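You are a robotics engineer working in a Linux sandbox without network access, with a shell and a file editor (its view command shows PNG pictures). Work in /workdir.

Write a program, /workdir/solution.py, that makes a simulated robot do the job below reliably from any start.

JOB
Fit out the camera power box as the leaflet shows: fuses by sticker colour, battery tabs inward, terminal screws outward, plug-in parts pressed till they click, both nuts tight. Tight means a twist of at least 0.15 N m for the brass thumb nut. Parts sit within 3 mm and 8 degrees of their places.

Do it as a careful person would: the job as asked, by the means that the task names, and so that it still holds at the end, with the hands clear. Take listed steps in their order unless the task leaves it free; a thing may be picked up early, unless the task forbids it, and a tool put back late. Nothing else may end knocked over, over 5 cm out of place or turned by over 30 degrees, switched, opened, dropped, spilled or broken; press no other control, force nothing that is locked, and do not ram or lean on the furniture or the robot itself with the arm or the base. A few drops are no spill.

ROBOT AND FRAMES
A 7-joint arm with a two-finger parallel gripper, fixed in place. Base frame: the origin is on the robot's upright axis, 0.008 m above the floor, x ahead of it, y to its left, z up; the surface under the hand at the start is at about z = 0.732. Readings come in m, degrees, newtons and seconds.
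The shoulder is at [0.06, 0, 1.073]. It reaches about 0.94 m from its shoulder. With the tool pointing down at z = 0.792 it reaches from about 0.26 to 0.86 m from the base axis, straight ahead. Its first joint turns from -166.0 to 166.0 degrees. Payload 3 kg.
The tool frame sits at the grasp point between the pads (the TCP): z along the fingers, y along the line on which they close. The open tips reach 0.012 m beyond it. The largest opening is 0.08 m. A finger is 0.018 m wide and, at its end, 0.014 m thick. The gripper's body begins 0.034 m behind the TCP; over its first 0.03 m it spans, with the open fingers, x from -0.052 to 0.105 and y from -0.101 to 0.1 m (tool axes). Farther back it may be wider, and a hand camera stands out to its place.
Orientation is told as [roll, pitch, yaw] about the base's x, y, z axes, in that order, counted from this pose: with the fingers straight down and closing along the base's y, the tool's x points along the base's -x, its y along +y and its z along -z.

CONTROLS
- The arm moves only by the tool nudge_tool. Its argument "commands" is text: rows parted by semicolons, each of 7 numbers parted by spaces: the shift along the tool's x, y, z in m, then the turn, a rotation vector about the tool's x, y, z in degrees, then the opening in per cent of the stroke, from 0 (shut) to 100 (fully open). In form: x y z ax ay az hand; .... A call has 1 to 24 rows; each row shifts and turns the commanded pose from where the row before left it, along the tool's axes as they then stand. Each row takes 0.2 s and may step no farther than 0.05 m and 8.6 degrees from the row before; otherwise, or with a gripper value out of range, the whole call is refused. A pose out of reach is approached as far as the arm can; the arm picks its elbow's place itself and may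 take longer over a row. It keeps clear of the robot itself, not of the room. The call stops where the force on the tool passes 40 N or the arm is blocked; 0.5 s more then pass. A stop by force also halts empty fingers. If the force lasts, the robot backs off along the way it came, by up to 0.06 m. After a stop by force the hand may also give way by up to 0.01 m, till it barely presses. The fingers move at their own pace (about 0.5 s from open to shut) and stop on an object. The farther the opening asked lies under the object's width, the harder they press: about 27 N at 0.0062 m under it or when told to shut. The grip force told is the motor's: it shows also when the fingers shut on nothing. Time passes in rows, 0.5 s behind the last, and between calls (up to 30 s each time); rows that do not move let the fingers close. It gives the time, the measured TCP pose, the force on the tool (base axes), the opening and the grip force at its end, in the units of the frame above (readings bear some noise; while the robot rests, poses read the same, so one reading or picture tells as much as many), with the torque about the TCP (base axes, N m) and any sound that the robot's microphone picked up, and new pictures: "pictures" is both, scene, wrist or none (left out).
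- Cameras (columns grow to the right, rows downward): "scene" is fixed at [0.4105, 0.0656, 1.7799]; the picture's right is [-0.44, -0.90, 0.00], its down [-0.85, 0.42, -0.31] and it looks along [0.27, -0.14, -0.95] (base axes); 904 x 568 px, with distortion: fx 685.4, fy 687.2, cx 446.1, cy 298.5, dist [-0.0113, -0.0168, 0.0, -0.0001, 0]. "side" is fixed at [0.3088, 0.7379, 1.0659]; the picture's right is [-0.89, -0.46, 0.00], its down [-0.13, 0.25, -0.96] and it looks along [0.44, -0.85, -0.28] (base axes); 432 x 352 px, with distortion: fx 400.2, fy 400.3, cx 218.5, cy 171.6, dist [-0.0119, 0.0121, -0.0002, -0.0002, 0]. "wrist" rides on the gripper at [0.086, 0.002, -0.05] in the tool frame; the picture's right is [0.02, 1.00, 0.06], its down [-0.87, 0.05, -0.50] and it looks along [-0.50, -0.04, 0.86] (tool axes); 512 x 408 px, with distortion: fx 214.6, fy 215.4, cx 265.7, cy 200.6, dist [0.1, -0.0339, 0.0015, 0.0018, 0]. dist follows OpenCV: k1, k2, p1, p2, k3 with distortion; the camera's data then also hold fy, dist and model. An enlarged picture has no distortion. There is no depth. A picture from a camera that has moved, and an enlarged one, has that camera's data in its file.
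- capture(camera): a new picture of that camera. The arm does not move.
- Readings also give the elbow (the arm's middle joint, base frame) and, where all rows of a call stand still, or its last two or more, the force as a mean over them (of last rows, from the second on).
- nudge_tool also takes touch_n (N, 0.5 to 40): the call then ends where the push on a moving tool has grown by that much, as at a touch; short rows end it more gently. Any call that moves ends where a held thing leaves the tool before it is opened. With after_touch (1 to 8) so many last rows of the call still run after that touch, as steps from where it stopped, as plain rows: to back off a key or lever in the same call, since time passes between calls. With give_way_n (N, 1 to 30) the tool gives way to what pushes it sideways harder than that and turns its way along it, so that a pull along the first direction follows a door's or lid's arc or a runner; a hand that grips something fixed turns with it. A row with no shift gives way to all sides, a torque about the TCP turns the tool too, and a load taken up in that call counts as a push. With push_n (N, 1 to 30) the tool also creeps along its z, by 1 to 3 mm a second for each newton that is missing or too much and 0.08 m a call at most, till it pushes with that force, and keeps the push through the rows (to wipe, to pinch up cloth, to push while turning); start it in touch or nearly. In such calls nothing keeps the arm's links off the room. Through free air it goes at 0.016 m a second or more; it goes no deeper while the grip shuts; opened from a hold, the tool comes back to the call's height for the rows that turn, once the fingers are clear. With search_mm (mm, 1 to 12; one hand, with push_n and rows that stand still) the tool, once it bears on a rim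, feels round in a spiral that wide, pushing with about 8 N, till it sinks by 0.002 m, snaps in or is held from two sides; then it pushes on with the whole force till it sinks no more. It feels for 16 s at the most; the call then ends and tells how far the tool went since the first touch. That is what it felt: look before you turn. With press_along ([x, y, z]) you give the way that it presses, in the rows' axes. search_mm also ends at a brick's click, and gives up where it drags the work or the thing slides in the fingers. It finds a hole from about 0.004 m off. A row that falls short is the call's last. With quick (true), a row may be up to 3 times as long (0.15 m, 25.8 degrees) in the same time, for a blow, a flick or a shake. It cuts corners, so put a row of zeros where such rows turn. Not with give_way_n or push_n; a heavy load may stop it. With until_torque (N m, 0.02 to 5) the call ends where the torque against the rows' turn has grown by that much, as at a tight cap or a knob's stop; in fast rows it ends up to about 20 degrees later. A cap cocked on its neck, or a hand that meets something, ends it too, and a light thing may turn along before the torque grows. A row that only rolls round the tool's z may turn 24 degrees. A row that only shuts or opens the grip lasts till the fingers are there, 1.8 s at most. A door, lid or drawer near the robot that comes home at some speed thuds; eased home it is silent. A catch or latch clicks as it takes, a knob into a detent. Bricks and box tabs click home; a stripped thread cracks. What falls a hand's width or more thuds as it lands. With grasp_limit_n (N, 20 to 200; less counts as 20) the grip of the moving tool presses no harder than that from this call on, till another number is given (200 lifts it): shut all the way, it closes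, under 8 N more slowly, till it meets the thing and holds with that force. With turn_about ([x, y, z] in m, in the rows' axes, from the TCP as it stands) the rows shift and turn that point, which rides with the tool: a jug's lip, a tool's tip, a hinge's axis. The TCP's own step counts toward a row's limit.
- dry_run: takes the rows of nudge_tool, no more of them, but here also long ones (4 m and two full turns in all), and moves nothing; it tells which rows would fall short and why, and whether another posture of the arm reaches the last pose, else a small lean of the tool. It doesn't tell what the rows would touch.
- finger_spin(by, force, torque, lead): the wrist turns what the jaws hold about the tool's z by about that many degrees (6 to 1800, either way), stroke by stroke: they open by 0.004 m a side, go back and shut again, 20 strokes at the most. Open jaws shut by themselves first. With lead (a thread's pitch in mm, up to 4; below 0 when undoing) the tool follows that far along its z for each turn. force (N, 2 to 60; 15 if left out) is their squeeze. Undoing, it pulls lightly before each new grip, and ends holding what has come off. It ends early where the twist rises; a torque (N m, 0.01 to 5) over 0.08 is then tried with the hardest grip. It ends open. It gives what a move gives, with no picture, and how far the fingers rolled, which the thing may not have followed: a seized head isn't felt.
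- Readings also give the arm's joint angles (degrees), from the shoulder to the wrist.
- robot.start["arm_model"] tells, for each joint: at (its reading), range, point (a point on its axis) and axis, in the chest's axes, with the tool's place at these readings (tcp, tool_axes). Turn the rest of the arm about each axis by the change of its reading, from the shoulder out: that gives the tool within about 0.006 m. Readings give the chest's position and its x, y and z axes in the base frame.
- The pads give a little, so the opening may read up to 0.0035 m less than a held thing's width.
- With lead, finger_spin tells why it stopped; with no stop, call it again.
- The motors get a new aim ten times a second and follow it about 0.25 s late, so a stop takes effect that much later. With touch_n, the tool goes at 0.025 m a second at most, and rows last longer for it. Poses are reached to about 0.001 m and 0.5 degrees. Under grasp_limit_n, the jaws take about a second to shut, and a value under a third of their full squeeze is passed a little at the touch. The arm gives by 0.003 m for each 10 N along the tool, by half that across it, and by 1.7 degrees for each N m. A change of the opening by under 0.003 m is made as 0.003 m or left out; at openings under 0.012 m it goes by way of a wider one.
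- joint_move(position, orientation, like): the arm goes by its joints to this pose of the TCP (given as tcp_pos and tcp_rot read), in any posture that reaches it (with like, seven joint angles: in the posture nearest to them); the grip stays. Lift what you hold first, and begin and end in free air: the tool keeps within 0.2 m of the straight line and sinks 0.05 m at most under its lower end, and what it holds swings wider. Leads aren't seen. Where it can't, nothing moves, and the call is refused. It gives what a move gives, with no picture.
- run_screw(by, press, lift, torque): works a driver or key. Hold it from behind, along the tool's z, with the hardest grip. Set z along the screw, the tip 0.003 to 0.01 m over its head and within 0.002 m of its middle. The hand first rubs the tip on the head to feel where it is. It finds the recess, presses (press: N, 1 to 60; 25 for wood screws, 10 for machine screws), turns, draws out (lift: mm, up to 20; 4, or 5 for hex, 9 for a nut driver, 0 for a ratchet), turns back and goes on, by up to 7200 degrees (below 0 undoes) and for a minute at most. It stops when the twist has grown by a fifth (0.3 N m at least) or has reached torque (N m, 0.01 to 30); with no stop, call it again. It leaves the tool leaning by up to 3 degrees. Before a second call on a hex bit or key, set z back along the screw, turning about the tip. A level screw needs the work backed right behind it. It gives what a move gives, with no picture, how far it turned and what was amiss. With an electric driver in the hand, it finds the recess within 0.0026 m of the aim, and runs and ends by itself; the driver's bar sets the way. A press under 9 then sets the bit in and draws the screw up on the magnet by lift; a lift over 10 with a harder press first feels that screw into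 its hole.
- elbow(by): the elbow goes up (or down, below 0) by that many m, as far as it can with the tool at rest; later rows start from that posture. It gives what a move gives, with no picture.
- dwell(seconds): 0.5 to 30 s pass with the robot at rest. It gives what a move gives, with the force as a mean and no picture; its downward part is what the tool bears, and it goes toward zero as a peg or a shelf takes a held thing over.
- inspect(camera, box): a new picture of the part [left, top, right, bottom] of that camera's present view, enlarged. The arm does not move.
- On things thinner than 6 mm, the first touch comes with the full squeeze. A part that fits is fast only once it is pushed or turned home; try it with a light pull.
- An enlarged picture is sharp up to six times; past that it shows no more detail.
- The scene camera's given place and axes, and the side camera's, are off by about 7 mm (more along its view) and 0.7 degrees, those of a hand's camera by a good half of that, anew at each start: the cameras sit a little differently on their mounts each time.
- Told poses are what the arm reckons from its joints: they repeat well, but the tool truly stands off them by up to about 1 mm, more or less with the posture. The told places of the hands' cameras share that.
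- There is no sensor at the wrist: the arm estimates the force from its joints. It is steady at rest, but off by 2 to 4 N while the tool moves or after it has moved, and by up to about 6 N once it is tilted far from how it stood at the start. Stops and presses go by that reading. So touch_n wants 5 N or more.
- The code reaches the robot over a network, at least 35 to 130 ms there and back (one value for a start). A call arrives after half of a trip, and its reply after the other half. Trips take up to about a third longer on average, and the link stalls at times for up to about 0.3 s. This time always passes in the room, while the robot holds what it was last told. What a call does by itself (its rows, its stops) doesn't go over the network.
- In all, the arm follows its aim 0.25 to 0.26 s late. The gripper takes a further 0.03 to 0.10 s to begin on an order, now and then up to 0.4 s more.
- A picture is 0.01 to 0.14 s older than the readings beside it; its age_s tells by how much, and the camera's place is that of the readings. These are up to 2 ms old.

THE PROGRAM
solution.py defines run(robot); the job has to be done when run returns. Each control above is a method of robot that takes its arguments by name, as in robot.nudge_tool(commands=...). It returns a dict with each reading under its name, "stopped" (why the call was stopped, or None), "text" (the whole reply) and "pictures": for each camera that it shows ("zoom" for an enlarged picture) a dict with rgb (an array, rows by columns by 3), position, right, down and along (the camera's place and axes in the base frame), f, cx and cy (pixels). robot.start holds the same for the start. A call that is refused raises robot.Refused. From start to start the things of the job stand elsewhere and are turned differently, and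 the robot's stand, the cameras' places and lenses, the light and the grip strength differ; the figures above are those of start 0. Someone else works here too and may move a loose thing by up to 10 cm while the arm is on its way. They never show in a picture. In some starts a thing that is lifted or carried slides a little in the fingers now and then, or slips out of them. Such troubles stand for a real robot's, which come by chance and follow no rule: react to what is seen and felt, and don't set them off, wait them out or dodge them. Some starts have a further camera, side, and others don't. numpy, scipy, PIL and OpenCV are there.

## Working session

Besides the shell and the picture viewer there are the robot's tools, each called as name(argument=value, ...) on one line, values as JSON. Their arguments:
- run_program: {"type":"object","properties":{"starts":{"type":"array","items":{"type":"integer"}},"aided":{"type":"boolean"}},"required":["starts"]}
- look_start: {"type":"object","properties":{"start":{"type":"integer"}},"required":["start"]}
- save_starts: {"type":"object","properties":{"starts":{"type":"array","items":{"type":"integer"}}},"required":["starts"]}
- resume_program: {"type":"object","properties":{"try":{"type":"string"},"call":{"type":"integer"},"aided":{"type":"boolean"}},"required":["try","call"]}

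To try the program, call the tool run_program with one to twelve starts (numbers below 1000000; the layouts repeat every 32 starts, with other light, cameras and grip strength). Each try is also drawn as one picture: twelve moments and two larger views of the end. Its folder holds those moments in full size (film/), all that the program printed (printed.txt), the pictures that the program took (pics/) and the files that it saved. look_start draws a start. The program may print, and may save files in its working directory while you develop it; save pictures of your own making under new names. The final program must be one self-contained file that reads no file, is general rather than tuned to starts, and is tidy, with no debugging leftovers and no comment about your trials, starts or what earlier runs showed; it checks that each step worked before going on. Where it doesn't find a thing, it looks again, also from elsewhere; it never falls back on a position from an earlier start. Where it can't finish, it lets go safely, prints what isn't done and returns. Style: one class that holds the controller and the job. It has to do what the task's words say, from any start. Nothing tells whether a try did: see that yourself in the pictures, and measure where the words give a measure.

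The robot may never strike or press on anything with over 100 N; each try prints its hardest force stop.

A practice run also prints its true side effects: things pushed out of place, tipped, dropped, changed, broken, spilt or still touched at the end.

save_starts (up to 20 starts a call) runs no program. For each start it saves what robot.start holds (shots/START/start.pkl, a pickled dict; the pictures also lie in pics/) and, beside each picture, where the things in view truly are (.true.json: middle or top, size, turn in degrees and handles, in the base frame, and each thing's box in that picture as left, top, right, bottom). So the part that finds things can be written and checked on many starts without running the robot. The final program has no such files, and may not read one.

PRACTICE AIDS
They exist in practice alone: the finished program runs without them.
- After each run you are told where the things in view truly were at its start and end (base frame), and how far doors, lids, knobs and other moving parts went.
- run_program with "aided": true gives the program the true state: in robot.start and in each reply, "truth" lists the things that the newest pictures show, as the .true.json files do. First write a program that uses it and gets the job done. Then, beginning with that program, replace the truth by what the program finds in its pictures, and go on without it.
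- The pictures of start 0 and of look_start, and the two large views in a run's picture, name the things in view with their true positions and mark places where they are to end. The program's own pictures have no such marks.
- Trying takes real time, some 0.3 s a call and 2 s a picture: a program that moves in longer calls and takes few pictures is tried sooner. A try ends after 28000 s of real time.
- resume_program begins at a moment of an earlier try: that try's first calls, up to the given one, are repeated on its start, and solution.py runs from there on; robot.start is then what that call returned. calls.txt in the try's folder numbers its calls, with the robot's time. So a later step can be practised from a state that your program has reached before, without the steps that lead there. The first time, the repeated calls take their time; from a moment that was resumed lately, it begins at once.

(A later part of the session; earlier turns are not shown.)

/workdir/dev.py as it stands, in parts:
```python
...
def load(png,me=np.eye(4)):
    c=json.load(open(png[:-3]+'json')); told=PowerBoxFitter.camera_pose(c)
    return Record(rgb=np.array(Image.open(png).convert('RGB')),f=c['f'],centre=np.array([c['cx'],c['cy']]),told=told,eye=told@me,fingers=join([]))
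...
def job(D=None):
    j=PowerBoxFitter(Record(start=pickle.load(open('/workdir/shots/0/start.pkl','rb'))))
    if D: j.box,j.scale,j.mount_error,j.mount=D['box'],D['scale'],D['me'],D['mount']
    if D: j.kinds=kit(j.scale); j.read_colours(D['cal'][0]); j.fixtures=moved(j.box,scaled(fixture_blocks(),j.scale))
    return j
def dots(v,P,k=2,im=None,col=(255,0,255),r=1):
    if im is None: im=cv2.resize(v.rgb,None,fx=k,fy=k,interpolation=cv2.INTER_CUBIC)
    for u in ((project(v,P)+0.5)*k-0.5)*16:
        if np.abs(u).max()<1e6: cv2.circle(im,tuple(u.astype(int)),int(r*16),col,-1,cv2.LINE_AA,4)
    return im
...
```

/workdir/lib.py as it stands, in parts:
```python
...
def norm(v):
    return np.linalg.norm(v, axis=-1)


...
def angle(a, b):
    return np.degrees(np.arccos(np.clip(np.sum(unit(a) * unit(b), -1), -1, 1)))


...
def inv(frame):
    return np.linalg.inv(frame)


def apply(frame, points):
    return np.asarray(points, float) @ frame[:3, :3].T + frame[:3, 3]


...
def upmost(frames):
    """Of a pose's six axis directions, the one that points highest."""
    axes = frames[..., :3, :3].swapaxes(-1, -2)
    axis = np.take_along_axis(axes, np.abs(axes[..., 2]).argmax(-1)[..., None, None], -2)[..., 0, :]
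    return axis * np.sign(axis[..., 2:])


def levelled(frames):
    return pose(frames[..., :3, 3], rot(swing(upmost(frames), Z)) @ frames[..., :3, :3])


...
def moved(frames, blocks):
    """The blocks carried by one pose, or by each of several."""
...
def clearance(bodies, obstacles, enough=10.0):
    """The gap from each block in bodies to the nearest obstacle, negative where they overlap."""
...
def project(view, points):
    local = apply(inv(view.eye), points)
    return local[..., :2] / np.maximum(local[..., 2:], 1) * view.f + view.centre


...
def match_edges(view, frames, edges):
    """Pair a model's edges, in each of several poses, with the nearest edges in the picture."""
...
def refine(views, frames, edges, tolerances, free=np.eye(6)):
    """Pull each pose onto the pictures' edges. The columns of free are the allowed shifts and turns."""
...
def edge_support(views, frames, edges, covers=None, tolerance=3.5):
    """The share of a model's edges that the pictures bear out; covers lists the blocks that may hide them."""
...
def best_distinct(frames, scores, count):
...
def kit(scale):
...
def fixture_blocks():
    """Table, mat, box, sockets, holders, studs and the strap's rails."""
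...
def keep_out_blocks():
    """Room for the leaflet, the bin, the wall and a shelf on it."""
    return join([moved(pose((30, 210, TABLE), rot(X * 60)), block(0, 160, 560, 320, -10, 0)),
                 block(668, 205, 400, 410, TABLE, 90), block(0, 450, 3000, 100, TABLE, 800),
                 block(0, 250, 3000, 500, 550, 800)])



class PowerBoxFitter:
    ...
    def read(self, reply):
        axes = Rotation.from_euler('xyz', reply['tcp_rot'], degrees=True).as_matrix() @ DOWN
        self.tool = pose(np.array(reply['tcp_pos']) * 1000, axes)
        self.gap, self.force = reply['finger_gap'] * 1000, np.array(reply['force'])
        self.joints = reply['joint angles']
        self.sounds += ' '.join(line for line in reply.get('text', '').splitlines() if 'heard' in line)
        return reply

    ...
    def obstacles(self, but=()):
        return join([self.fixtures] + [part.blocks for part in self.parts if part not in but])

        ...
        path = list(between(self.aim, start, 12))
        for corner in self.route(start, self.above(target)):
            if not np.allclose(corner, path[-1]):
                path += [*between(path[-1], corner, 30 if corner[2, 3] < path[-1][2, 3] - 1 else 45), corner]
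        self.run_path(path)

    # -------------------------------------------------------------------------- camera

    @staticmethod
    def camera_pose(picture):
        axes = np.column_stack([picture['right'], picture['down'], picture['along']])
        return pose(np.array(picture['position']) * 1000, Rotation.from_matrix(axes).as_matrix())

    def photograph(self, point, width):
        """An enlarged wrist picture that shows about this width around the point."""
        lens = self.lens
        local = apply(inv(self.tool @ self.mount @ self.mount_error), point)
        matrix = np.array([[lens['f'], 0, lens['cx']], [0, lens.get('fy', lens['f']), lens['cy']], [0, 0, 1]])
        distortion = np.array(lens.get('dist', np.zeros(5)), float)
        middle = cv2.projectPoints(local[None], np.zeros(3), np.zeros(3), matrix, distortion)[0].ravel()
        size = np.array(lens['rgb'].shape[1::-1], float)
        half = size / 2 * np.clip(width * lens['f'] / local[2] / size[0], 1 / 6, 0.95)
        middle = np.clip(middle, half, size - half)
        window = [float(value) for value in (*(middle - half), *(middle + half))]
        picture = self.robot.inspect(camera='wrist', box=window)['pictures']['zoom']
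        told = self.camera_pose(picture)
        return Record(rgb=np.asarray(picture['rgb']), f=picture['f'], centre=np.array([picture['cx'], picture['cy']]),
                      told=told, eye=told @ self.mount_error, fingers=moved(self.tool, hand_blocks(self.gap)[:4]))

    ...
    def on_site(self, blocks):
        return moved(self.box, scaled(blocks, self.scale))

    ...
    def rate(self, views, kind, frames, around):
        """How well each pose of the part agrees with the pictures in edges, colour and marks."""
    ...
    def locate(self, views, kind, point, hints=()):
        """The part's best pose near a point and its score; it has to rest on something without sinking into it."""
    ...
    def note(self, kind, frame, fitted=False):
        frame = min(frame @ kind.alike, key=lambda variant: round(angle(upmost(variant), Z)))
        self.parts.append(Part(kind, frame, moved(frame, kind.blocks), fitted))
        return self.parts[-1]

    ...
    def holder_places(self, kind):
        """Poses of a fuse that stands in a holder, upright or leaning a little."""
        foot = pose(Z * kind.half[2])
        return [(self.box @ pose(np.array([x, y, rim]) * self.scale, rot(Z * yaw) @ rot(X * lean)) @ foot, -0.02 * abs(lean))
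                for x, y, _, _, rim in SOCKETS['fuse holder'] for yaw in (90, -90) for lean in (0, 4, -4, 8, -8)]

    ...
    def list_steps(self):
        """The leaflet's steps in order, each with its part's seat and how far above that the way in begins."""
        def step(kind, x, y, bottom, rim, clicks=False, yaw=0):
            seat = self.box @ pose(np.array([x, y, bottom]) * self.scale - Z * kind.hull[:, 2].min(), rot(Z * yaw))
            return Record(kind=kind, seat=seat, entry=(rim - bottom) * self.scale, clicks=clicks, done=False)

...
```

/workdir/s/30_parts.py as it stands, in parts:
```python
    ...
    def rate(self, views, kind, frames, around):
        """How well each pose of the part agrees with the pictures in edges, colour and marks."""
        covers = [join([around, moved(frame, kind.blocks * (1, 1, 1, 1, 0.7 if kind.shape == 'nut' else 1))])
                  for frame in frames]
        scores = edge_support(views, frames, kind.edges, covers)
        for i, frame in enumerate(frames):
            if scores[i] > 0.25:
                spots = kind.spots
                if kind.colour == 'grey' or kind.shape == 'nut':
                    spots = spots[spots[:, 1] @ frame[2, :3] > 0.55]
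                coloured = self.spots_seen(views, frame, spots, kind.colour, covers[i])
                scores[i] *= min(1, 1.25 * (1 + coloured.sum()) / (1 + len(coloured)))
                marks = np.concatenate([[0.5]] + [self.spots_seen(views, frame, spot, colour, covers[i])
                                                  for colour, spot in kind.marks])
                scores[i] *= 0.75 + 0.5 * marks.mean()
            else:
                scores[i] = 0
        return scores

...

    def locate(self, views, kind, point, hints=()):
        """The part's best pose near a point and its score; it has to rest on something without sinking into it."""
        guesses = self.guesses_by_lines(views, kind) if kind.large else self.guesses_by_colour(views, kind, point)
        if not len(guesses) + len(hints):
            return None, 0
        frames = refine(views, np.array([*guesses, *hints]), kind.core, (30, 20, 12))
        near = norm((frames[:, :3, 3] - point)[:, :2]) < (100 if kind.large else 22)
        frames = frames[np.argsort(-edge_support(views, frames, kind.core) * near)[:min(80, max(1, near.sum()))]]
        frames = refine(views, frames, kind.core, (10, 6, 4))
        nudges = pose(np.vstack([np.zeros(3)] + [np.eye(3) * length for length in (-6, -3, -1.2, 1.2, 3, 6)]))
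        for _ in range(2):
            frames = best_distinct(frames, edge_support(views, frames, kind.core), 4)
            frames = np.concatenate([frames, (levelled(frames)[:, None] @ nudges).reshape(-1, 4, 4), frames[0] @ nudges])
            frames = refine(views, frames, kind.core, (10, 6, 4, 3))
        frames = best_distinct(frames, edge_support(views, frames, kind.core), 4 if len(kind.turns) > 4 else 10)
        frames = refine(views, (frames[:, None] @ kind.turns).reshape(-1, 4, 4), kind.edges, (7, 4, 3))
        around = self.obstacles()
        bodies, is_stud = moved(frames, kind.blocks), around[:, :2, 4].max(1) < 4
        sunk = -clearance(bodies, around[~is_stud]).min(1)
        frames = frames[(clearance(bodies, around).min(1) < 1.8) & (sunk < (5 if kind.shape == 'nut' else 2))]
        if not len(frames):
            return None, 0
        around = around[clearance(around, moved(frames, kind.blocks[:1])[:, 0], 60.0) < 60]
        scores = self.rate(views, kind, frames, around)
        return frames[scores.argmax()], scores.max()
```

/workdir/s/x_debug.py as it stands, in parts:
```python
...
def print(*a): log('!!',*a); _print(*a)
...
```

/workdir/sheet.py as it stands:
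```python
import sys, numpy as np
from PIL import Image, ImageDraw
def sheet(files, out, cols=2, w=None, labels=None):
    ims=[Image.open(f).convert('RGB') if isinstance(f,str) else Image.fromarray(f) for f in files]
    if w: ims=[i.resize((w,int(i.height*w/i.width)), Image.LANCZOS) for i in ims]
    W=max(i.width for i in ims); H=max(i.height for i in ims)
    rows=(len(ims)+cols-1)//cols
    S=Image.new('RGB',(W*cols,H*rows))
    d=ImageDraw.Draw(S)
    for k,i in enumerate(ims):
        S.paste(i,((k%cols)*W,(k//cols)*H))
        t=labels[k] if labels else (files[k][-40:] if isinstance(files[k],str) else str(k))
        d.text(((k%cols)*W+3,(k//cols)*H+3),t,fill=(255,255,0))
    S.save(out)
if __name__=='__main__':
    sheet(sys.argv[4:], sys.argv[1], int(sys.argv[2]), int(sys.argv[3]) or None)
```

View /workdir/t.png

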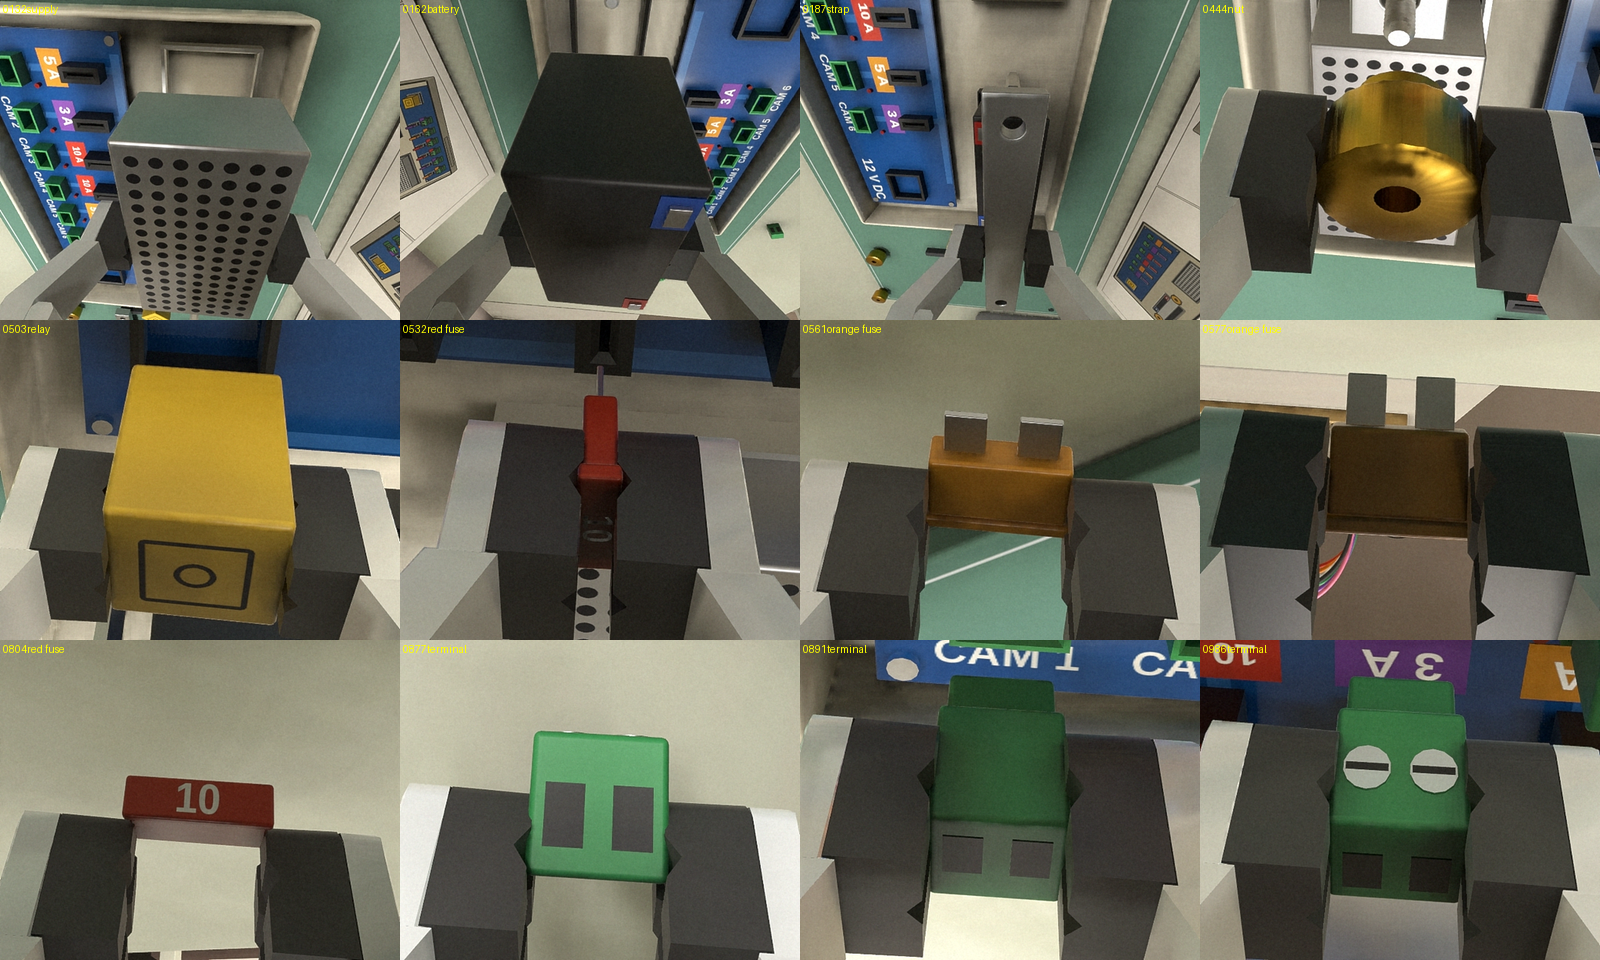

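```bash
cd /workdir && cat >> dev.py <<'E'
def state(f):
    D=pickle.load(open(f,'rb')); j=job()
    j.box,j.scale,j.mount_error,j.mount,j.cast=D['box'],D['scale'],D['me'],D['mount'],D['cast']
    j.kinds=kit(j.scale); j.stickers=[j.kinds[n] for n in D['stickers']]
    j.fixtures,j.keep_out=j.on_site(fixture_blocks()),j.on_site(keep_out_blocks())
    j.steps=sum(j.list_steps(),[])
    for s,d in zip(j.steps,D['done']): s.done=d
    for n,fr,fit,so in D['parts']: j.note(j.kinds[n],fr,fit).set_out=so
    j.tool,j.aim,j.gap,j.opening=D['tool'],D['aim'],D['gap'],D['opening']
    return j,D
def overlay(v,kind,frame,k=1.5):
    if frame is None: return cv2.resize(v.rgb,None,fx=k,fy=k)
    m=match_edges(v,frame[None],kind.edges)
    return dots(v,apply(frame,kind.edges[m.weight[0]>0,0]),k,r=1.5)
E
cat > h2.py <<'E'
from dev import *
ims=[];lab=[]
for f in sys.argv[1:]:
    j,D=state(f); best=(None,-1,None)
    for n in D['kinds']:
        fr,sc=j.locate(D['views'],j.kinds[n],D['point'],D['hints'])
        print(f,n,round(sc,2),None if fr is None else (apply(inv(j.box),fr[:3,3])/j.scale,fr[2,:3]))
        if sc>best[1]: best=(fr,sc,j.kinds[n])
    for v in D['views']: ims.append(overlay(v,best[2],best[0],1)); lab.append(f[5:-10]+' %s %.2f'%(best[2].name,best[1]))
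sheet(ims,'t.png',4,400 if len(ims)>2 else None,lab)
E
cut -c1-150 runs/018_start0/log.txt | sed -n 1,75p | grep study; python h2.py runs/018_start0/0199_study.pkl runs/018_start0/0203_study.pkl runs/018_start0/0209_study.pkl runs/018_start0/0214_study.pkl
```

```text
29   study [346.  -5.  -7.] supply 0.00 battery 0.47 strap 0.84 up [0.0, 0.03, -1.0]
34   study [350. 112.  15.] supply 0.00 battery 0.66 up [-0.01, 0.01, 1.0]
34   study [292. 280. -16.] 
39   study [234.  50.  -8.] nut 0.00 relay 0.92 orange fuse 0.00 up [0.01, -0.01, 1.0]
43   study [ 424. -118.   -8.] nut 0.74 orange fuse 0.00 up [0.0, 0.0, 1.0]
47   study [301. -85.  -8.] nut 0.79 orange fuse 0.00 up [-0.0, 0.0, 1.0]
58   study [-178.  160.    4.] supply 1.03 up [0.0, -0.0, 1.0]
63   study [-176.  -15.   -8.] terminal 0.72 up [0.0, 1.0, 0.01]
67   study [-163.   25.   -4.] red fuse 0.72 up [0.01, 0.0, 1.0]
75   study [-169. -160.  -16.] terminal 0.76 up [-0.01, 1.0, 0.0]
81   study [-347.   69.   -8.] orange fuse 0.80 up [-0.01, -1.0, 0.02]
85   study [-315.   66.   -8.] orange fuse 0.84 up [0.0, -1.0, 0.07]
89   study [-361.  -24.   -8.] terminal 0.72 up [-0.0, 1.0, 0.0]
93   study [-355. -102.   -8.] terminal 0.68 up [-0.0, 1.0, -0.02]
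97   study [-288.  -82.   -8.] terminal 0.72 up [-0.01, 1.0, -0.03]
102   study [-386.  104.  -16.] purple fuse 0.64 up [0.26, 0.9, -0.36]
107   study [-268.   68.   -8.] purple fuse 0.78 up [-0.04, 1.0, -0.0]
111   study [-258.    3.   -8.] red fuse 0.78 up [-0.02, -1.0, -0.08]
117   study [-390. -140.  -16.] terminal 0.75 up [-0.0, 1.0, -0.01]
121   study [-181.  163.    0.] supply 1.01 up [-0.0, -0.0, 1.0] moved [-0.  -0.1  0.1] 0
150   study [-48.  96.   4.] supply 0.98 up [0.0, -0.03, 1.0] moved [-0.1 -0.4  0.9] 2
154   study [350. 113.  11.] battery 0.65 up [-0.0, -0.0, 1.0] moved [0.3 0.6 0.4] 1
174   study [112.  96.  16.] battery 0.75 up [-0.03, 0.0, 1.0] moved [ 1.  -0.4 -0.1] 2
180   study [345.  -4.  -2.] strap 0.83 up [0.0, 0.05, -1.0] moved [-0.  -0.1 -0.2] 1
199   study [111.  96.  45.] strap 0.00 
203   study [111.  96.  45.] strap 0.00 
209   study [ -63. -120.   -7.] strap 0.00 
214   study [-38. -52.  -7.] strap 0.00 
231   study [ 96. 120.  -7.] strap 0.00 
235   study [141. 210.  -7.] strap 0.00 
241   study [  3. 203.  -7.] strap 0.00 
245   study [-201. -125.   -7.] strap 0.45 
251   study [ 266. -122.   -7.] strap 0.46 
255   study [356. 317.  -7.] strap 0.00 
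261   study [  -4. -120.   -7.] strap 0.18 
267   study [-236. -112.    8.] strap 0.00 
271   study [-119.  205.   -7.] strap 0.37 
277   study [-293. -120.   -7.] strap 0.00 
281   study [-346.   67.   -8.] orange fuse 0.79 up [0.01, 1.0, 0.03]
285   study [-159.   22.   -8.] red fuse 0.00 
291   study [286.  66.  -7.] strap 0.64 up [0.01, 0.58, 0.81] TRUTH-OFF [31.8 77.2 20.3]
310   study [ -24. -119.   -7.] strap 0.00 
314   study [  87. -119.   -7.] strap 0.00 
320   study [199. 175. -20.] strap 0.61 up [-0.02, 0.43, 0.9] TRUTH-OFF [-141.   115.1   59.7]
330   study [-157.   24.   -4.] red fuse 0.66 up [0.02, -0.06, 1.0]
336   study [-259.    1.   -8.] red fuse 0.78 up [0.04, 1.0, 0.07]
runs/018_start0/0199_study.pkl strap 0 None
runs/018_start0/0203_study.pkl strap 0 None
runs/018_start0/0209_study.pkl strap 0 None
runs/018_start0/0214_study.pkl strap 0 None
```

View /workdir/t.png

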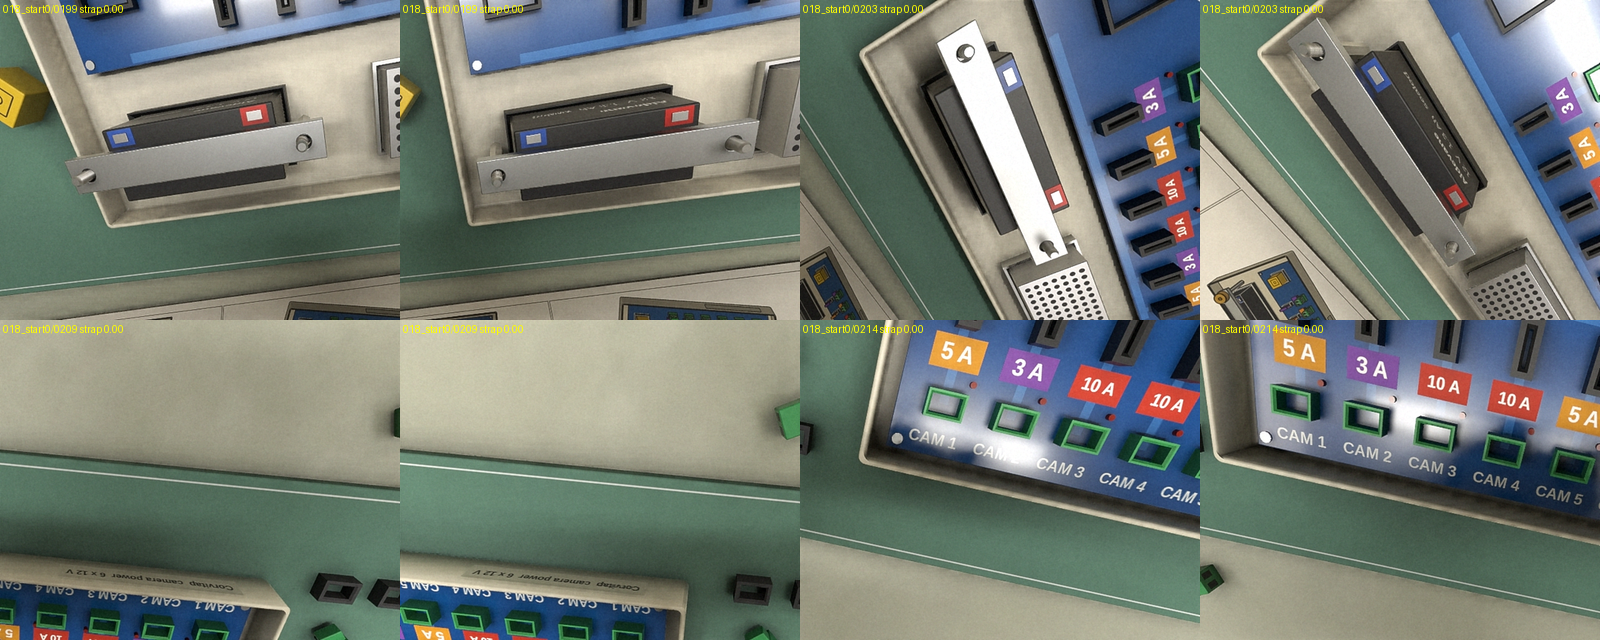

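```bash
cd /workdir && cat > h3.py <<'E'
from dev import *
for f in sys.argv[1:]:
    j,D=state(f); kind=j.kinds[D['kinds'][0]]; views=D['views']
    fr=refine(views,np.array(D['hints']),kind.edges,(7,4,3))
    print(apply(inv(j.box),fr[0,:3,3])/j.scale, fr[0,2,:3], edge_support(views,fr,kind.edges))
    around=j.obstacles(); b=moved(fr,kind.blocks)
    for o in around:
        c=clearance(b,o[None]).min()
        if c<2: print(c,apply(inv(j.box),o[:,3])/j.scale,o[:,4])
    print(j.rate(views,kind,fr,around))
E
python h3.py runs/018_start0/0199_study.pkl runs/018_start0/0203_study.pkl; python h2.py runs/018_start0/0285_study.pkl runs/018_start0/0320_study.pkl runs/018_start0/0251_study.pkl runs/018_start0/0034_study.pkl
```

```text
[111.2   96.73  45.47] [ 0.    0.29 -0.96] [0.6]
-0.7590580594340324 [51.  95.3 15. ] [ 4.83  4.83 24.55]
-9.219999065064453 [51.   95.3  50.95] [ 2.9  2.9 10.2]
-1.1898326811179807 [173.   95.3  15. ] [ 4.83  4.83 24.55]
-8.789224443380505 [173.    95.3   50.95] [ 2.9  2.9 10.2]
-3.7107965015677387 [112.52  95.13  15.73] [46.59 20.59 24.94]
[0.77]
[111.19  95.5   45.86] [ 0.  -0.1 -1. ] [0.57]
1.0832945270446501 [51.  95.3 15. ] [ 4.83  4.83 24.55]
-9.596850030380857 [51.   95.3  50.95] [ 2.9  2.9 10.2]
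0.7395549655081446 [173.   95.3  15. ] [ 4.83  4.83 24.55]
-9.253110468844355 [173.    95.3   50.95] [ 2.9  2.9 10.2]
-1.7871369389912424 [112.52  95.13  15.73] [46.59 20.59 24.94]
[0.7]
runs/018_start0/0285_study.pkl red fuse 0 None
runs/018_start0/0320_study.pkl strap 0.61 (array([221.91, 248.75, -16.32]), array([-0.02,  0.43,  0.9 ]))
runs/018_start0/0251_study.pkl strap 0.46 (array([ 318.51, -126.08,   -7.62]), array([ 0.  ,  1.  , -0.06]))Traceback (most recent call last):
  File "/workdir/h2.py", line 6, in <module>
    fr,sc=j.locate(D['views'],j.kinds[n],D['point'],D['hints'])
          ~~~~~~~~^^^^^^^^^^^^^^^^^^^^^^^^^^^^^^^^^^^^^^^^^^^^^
  File "/workdir/lib.py", line 891, in locate
    guesses = self.guesses_by_lines(views, kind) if kind.large else self.guesses_by_colour(views, kind, point)
                                                                    ~~~~~~~~~~~~~~~~~~~~~~^^^^^^^^^^^^^^^^^^^^
  File "/workdir/lib.py", line 858, in guesses_by_colour
    places, least = [], max(4, 0.3 * depth.max())
                                     ^^^^^^^^^
AttributeError: 'int' object has no attribute 'max'
```

View /workdir/t.png

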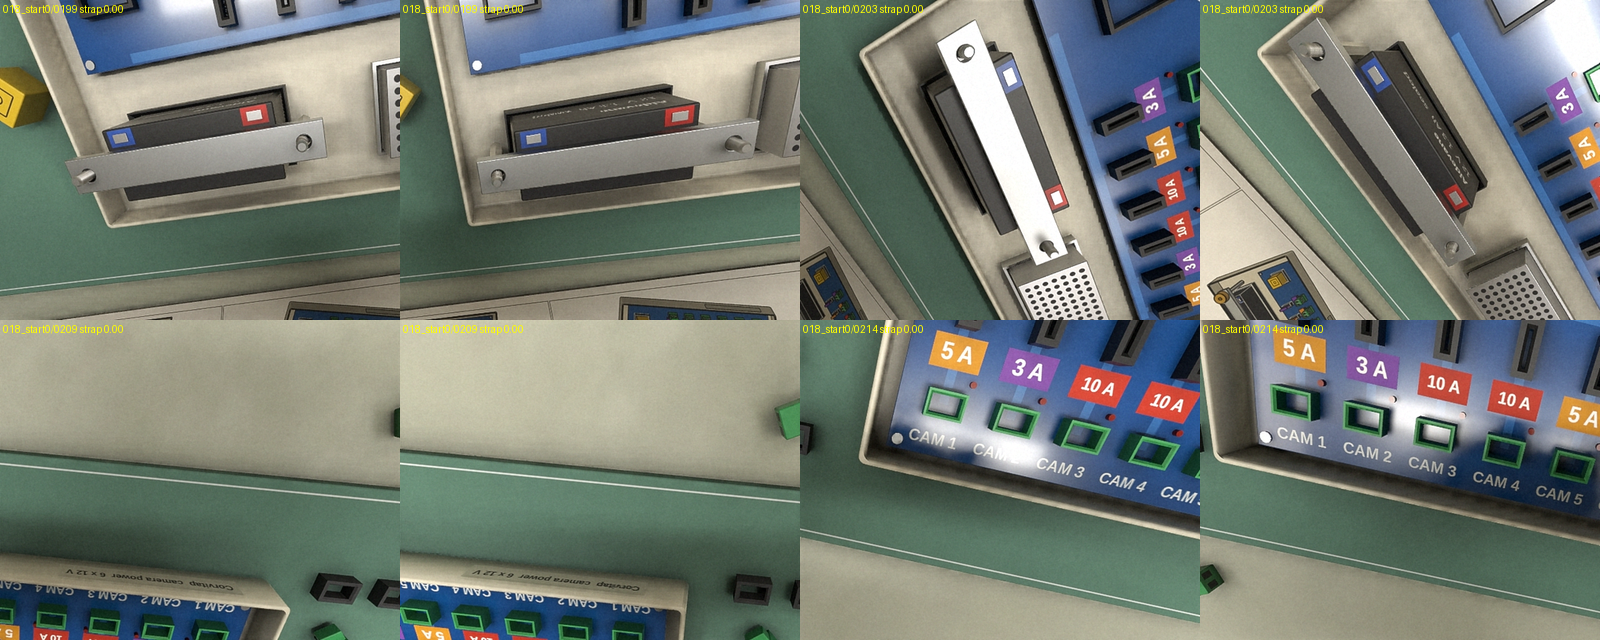

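```bash
cd /workdir && python h2.py runs/018_start0/0285_study.pkl runs/018_start0/0320_study.pkl runs/018_start0/0251_study.pkl runs/018_start0/0245_study.pkl; cat f5.py
```

```text
runs/018_start0/0285_study.pkl red fuse 0 None
runs/018_start0/0320_study.pkl strap 0.61 (array([221.91, 248.75, -16.32]), array([-0.02,  0.43,  0.9 ]))
runs/018_start0/0251_study.pkl strap 0.46 (array([ 318.51, -126.08,   -7.62]), array([ 0.  ,  1.  , -0.06]))
runs/018_start0/0245_study.pkl strap 0.45 (array([-254.33, -124.43,  -13.01]), array([ 0.  , -0.95,  0.31]))
from dev import *
NAME={'terminal block':'terminal','stand-by battery':'battery','battery strap':'strap','supply module':'supply'}
out=[];t0=time.time()
for D in data():
    j=job(D)
    for l in D['looks']:
        k=j.kinds.get(NAME.get(l['name'],l['name']))
        if k is None: continue
        t=time.time(); vs=l['views']
        for v in vs:
            if not k.large:
                q=0.75 if k.shape!='relay' else 0.5; v.rgb=cv2.resize(v.rgb,None,fx=q,fy=q,interpolation=cv2.INTER_LINEAR); v.f*=q; v.centre=(v.centre+.5)*q-.5
            find_edges(v)
        g=[]
        T,sc=j.locate(vs,k,l['P']+(4,-3,2))
        e=np.full(3,99.)
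        if T is not None:
            c=corners(k.blocks); e=apply(T,(c.max(0)+c.min(0))/2)-l['P']
        for v in vs: del v.tree; v.__dict__.pop('masks',0)
        out.append(dict(n=D['n'],k=k,T=T,sc=sc,e=e,views=vs,t=time.time()-t,truth=l['truth'],scale=D['scale'],box=D['box'],ng=len(g)))
pickle.dump(out,open('fits.pkl','wb'))
for sh in ('supply','battery','strap','nut','relay','terminal','fuse'):
    o=[x for x in out if x['k'].shape==sh]; sc=np.array([x['sc'] for x in o]); e=np.array([x['e'] for x in o])
    print(sh,len(o),'score',np.percentile(sc,[0,10,50,100]),'med',np.median(e,0),'t %.2f'%np.mean([x['t'] for x in o]),[(x['n'],round(float(x['sc']),2),x['e'].round(1)) for x in o if norm(x['e'])>2 and sh!='nut'][:8])
```

View /workdir/t.png

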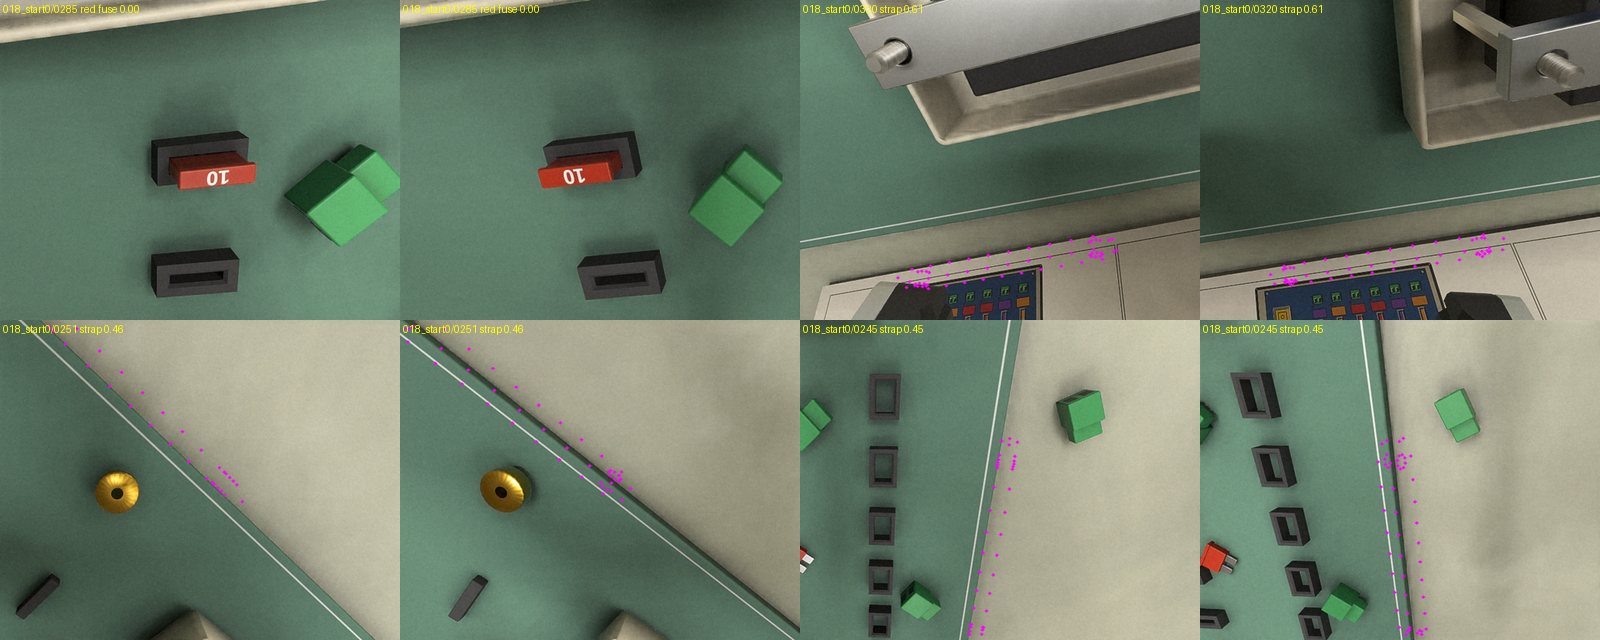

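```bash
cd /workdir && python - <<'E'
import re
p='s/30_parts.py'; s=open(p).read()
old=s[s.index("        frames = best_distinct(frames, edge_support(views, frames, kind.core), 4 if len(kind.turns) > 4 else 10)"):]
new='''        frames = best_distinct(frames, edge_support(views, frames, kind.core), 4 if len(kind.turns) > 4 else 10)
        frames = np.array([*(frames[:, None] @ kind.turns).reshape(-1, 4, 4), *hints])
        frames = np.concatenate([refine(views, frames, kind.edges, (7, 4, 3)),
                                 refine(views, levelled(frames), kind.edges, (7, 4, 3), np.eye(6)[:, [0, 1, 2, 5]])])
        around = self.obstacles()
        frames = frames[self.at_rest(kind, frames, around)]
        if not len(frames):
            return None, 0
        around = around[clearance(around, moved(frames, kind.blocks[:1])[:, 0], 60.0) < 60]
        scores = self.rate(views, kind, frames, around)
        scores *= np.where(angle(upmost(frames), Z) < 0.2, 1, 0.88 if kind.large else 0.97)
        return frames[scores.argmax()], scores.max()

'''
s=s.replace(old,new)
s=s.replace('''    def locate(self, views, kind, point, hints=()):
        """The part's best pose near a point and its score; it has to rest on something without sinking into it."""
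''','''    @staticmethod
    def at_rest(kind, frames, around):
        """Whether the part would lie on something in these poses without sinking into it."""
        bodies, is_stud = moved(frames, kind.blocks), around[:, :2, 4].max(1) < 4
        sunk = -clearance(bodies[:, :1 if kind.shape == 'fuse' else None], around[~is_stud]).min(1)
        return (clearance(bodies, around).min(1) < 1.8) & (sunk < (5 if kind.shape == 'nut' else 2))

    def locate(self, views, kind, point, hints=()):
        """The part's best pose near a point, and its score."""
        seats = [step.seat for step in self.steps if step.kind.shape == kind.shape and not step.done]
        seats += [place for place, merit in self.holder_places(kind) if not merit and kind.shape == 'fuse']
        hints = [*hints, *(seat for seat in seats if norm(seat[:3, 3] - point) < (100 if kind.large else 25))]
''')
s=s.replace('''        scores = edge_support(views, frames, kind.edges, covers)
''','''        scores = edge_support(views, frames, kind.edges, covers)
        if kind.large:
            crosswise = kind.edges[np.abs(kind.edges[:, 1, 0]) < 0.9]
            scores = np.minimum(scores, 1.3 * edge_support(views, frames, crosswise, covers))
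''')
open(p,'w').write(s)
E
python h2.py runs/018_start0/0{199,203,285,320,251,245,271}_study.pkl; sed -i 's/j=job(D)$/j=fulljob(D)/' f5.py; python f5.py
```

```text
runs/018_start0/0199_study.pkl strap 0.67 (array([111.28,  95.83,  45.66]), array([0., 0., 1.]))
runs/018_start0/0203_study.pkl strap 0.63 (array([111.16,  95.59,  45.57]), array([-0., -0., -1.]))
runs/018_start0/0285_study.pkl red fuse 0.68 (array([-159.92,   23.27,    0.33]), array([0., 0., 1.]))
runs/018_start0/0320_study.pkl strap 0.0 (array([221.91, 248.75, -16.32]), array([ 0.02, -0.43,  0.9 ]))
runs/018_start0/0251_study.pkl strap 0.0 (array([ 319.73, -125.17,  -11.54]), array([-0.01,  1.  ,  0.03]))
runs/018_start0/0245_study.pkl strap 0.0 (array([-254.33, -124.43,  -13.01]), array([-0.  ,  0.95,  0.31]))
runs/018_start0/0271_study.pkl strap 0.27 (array([-45.02, 131.24,  18.78]), array([0., 0., 1.]))
supply 12 score [0.73 0.81 0.93 1.05] med [-0.04 -0.04  0.03] t 0.33 [(8, 0.92, array([-35.7,  83.5,  -0.5]))]
battery 12 score [0.83 0.84 0.94 0.99] med [0.28 0.44 0.02] t 0.30 []
strap 12 score [0.61 0.69 0.8  0.85] med [-0.01  0.23 -0.37] t 0.25 [(4, 0.75, array([ 1.3,  0.6, -1.4]))]
nut 20 score [0.72 0.77 0.81 0.85] med [-1.24  0.65 -1.29] t 0.33 []
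relay 12 score [0.95 0.97 1.03 1.12] med [ 0.27  0.18 -0.02] t 0.53 []
terminal 72 score [0.64 0.69 0.74 0.86] med [-0.15  0.13  0.06] t 0.78 []
fuse 72 score [0.54 0.68 0.75 0.83] med [-0.16  0.25  0.38] t 0.50 []
```

```bash
cd /workdir && sed -i 's/1.3 \* edge_support(views, frames, crosswise/1.45 * edge_support(views, frames, crosswise/' s/30_parts.py && cat > h4.py <<'E'
from dev import *
ims=[]
def ortho(v,T,o,a,b,r=10,k=20):
    g=np.linspace(-r,r,2*r*k+1); P=np.array(o)+g[None,:,None]*a-g[:,None,None]*b
    u=project(v,apply(T,P.reshape(-1,3))).reshape(len(g),len(g),2).astype(np.float32)
    im=cv2.remap(v.rgb,u[...,0],u[...,1],cv2.INTER_CUBIC)
    for i in range(0,len(g),2*k): im[i,::4]=255; im[::4,i]=255
    return im
for n in ('0986','0877','0891','1049'):
    j,D=state('runs/018_start0/%s_hold.pkl'%n); k=j.kinds[D['kind']]; v=D['views'][-1]
    T=D['tool']@D['held']; R=D['tool'][:3,:3]
    F=refine([v],T[None],k.edges,(12,7,4,3,3))[0]; print((inv(D['tool'])@F-D['held'])[:3,3])
    S=F@np.diag([j.scale]*3+[1])
    ims+= [ortho(v,S,(0,-7.3,0),X,Z),ortho(v,S,(0,0,7.35),X,Y)]
sheet(ims,'t.png',4)
E
python h4.py
```

```text
[-0.31 -0.2   0.18]
[-0.31  0.13 -0.45]
[-0.58 -0.04  0.75]
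[ 0.67 -0.05 -0.65]
```

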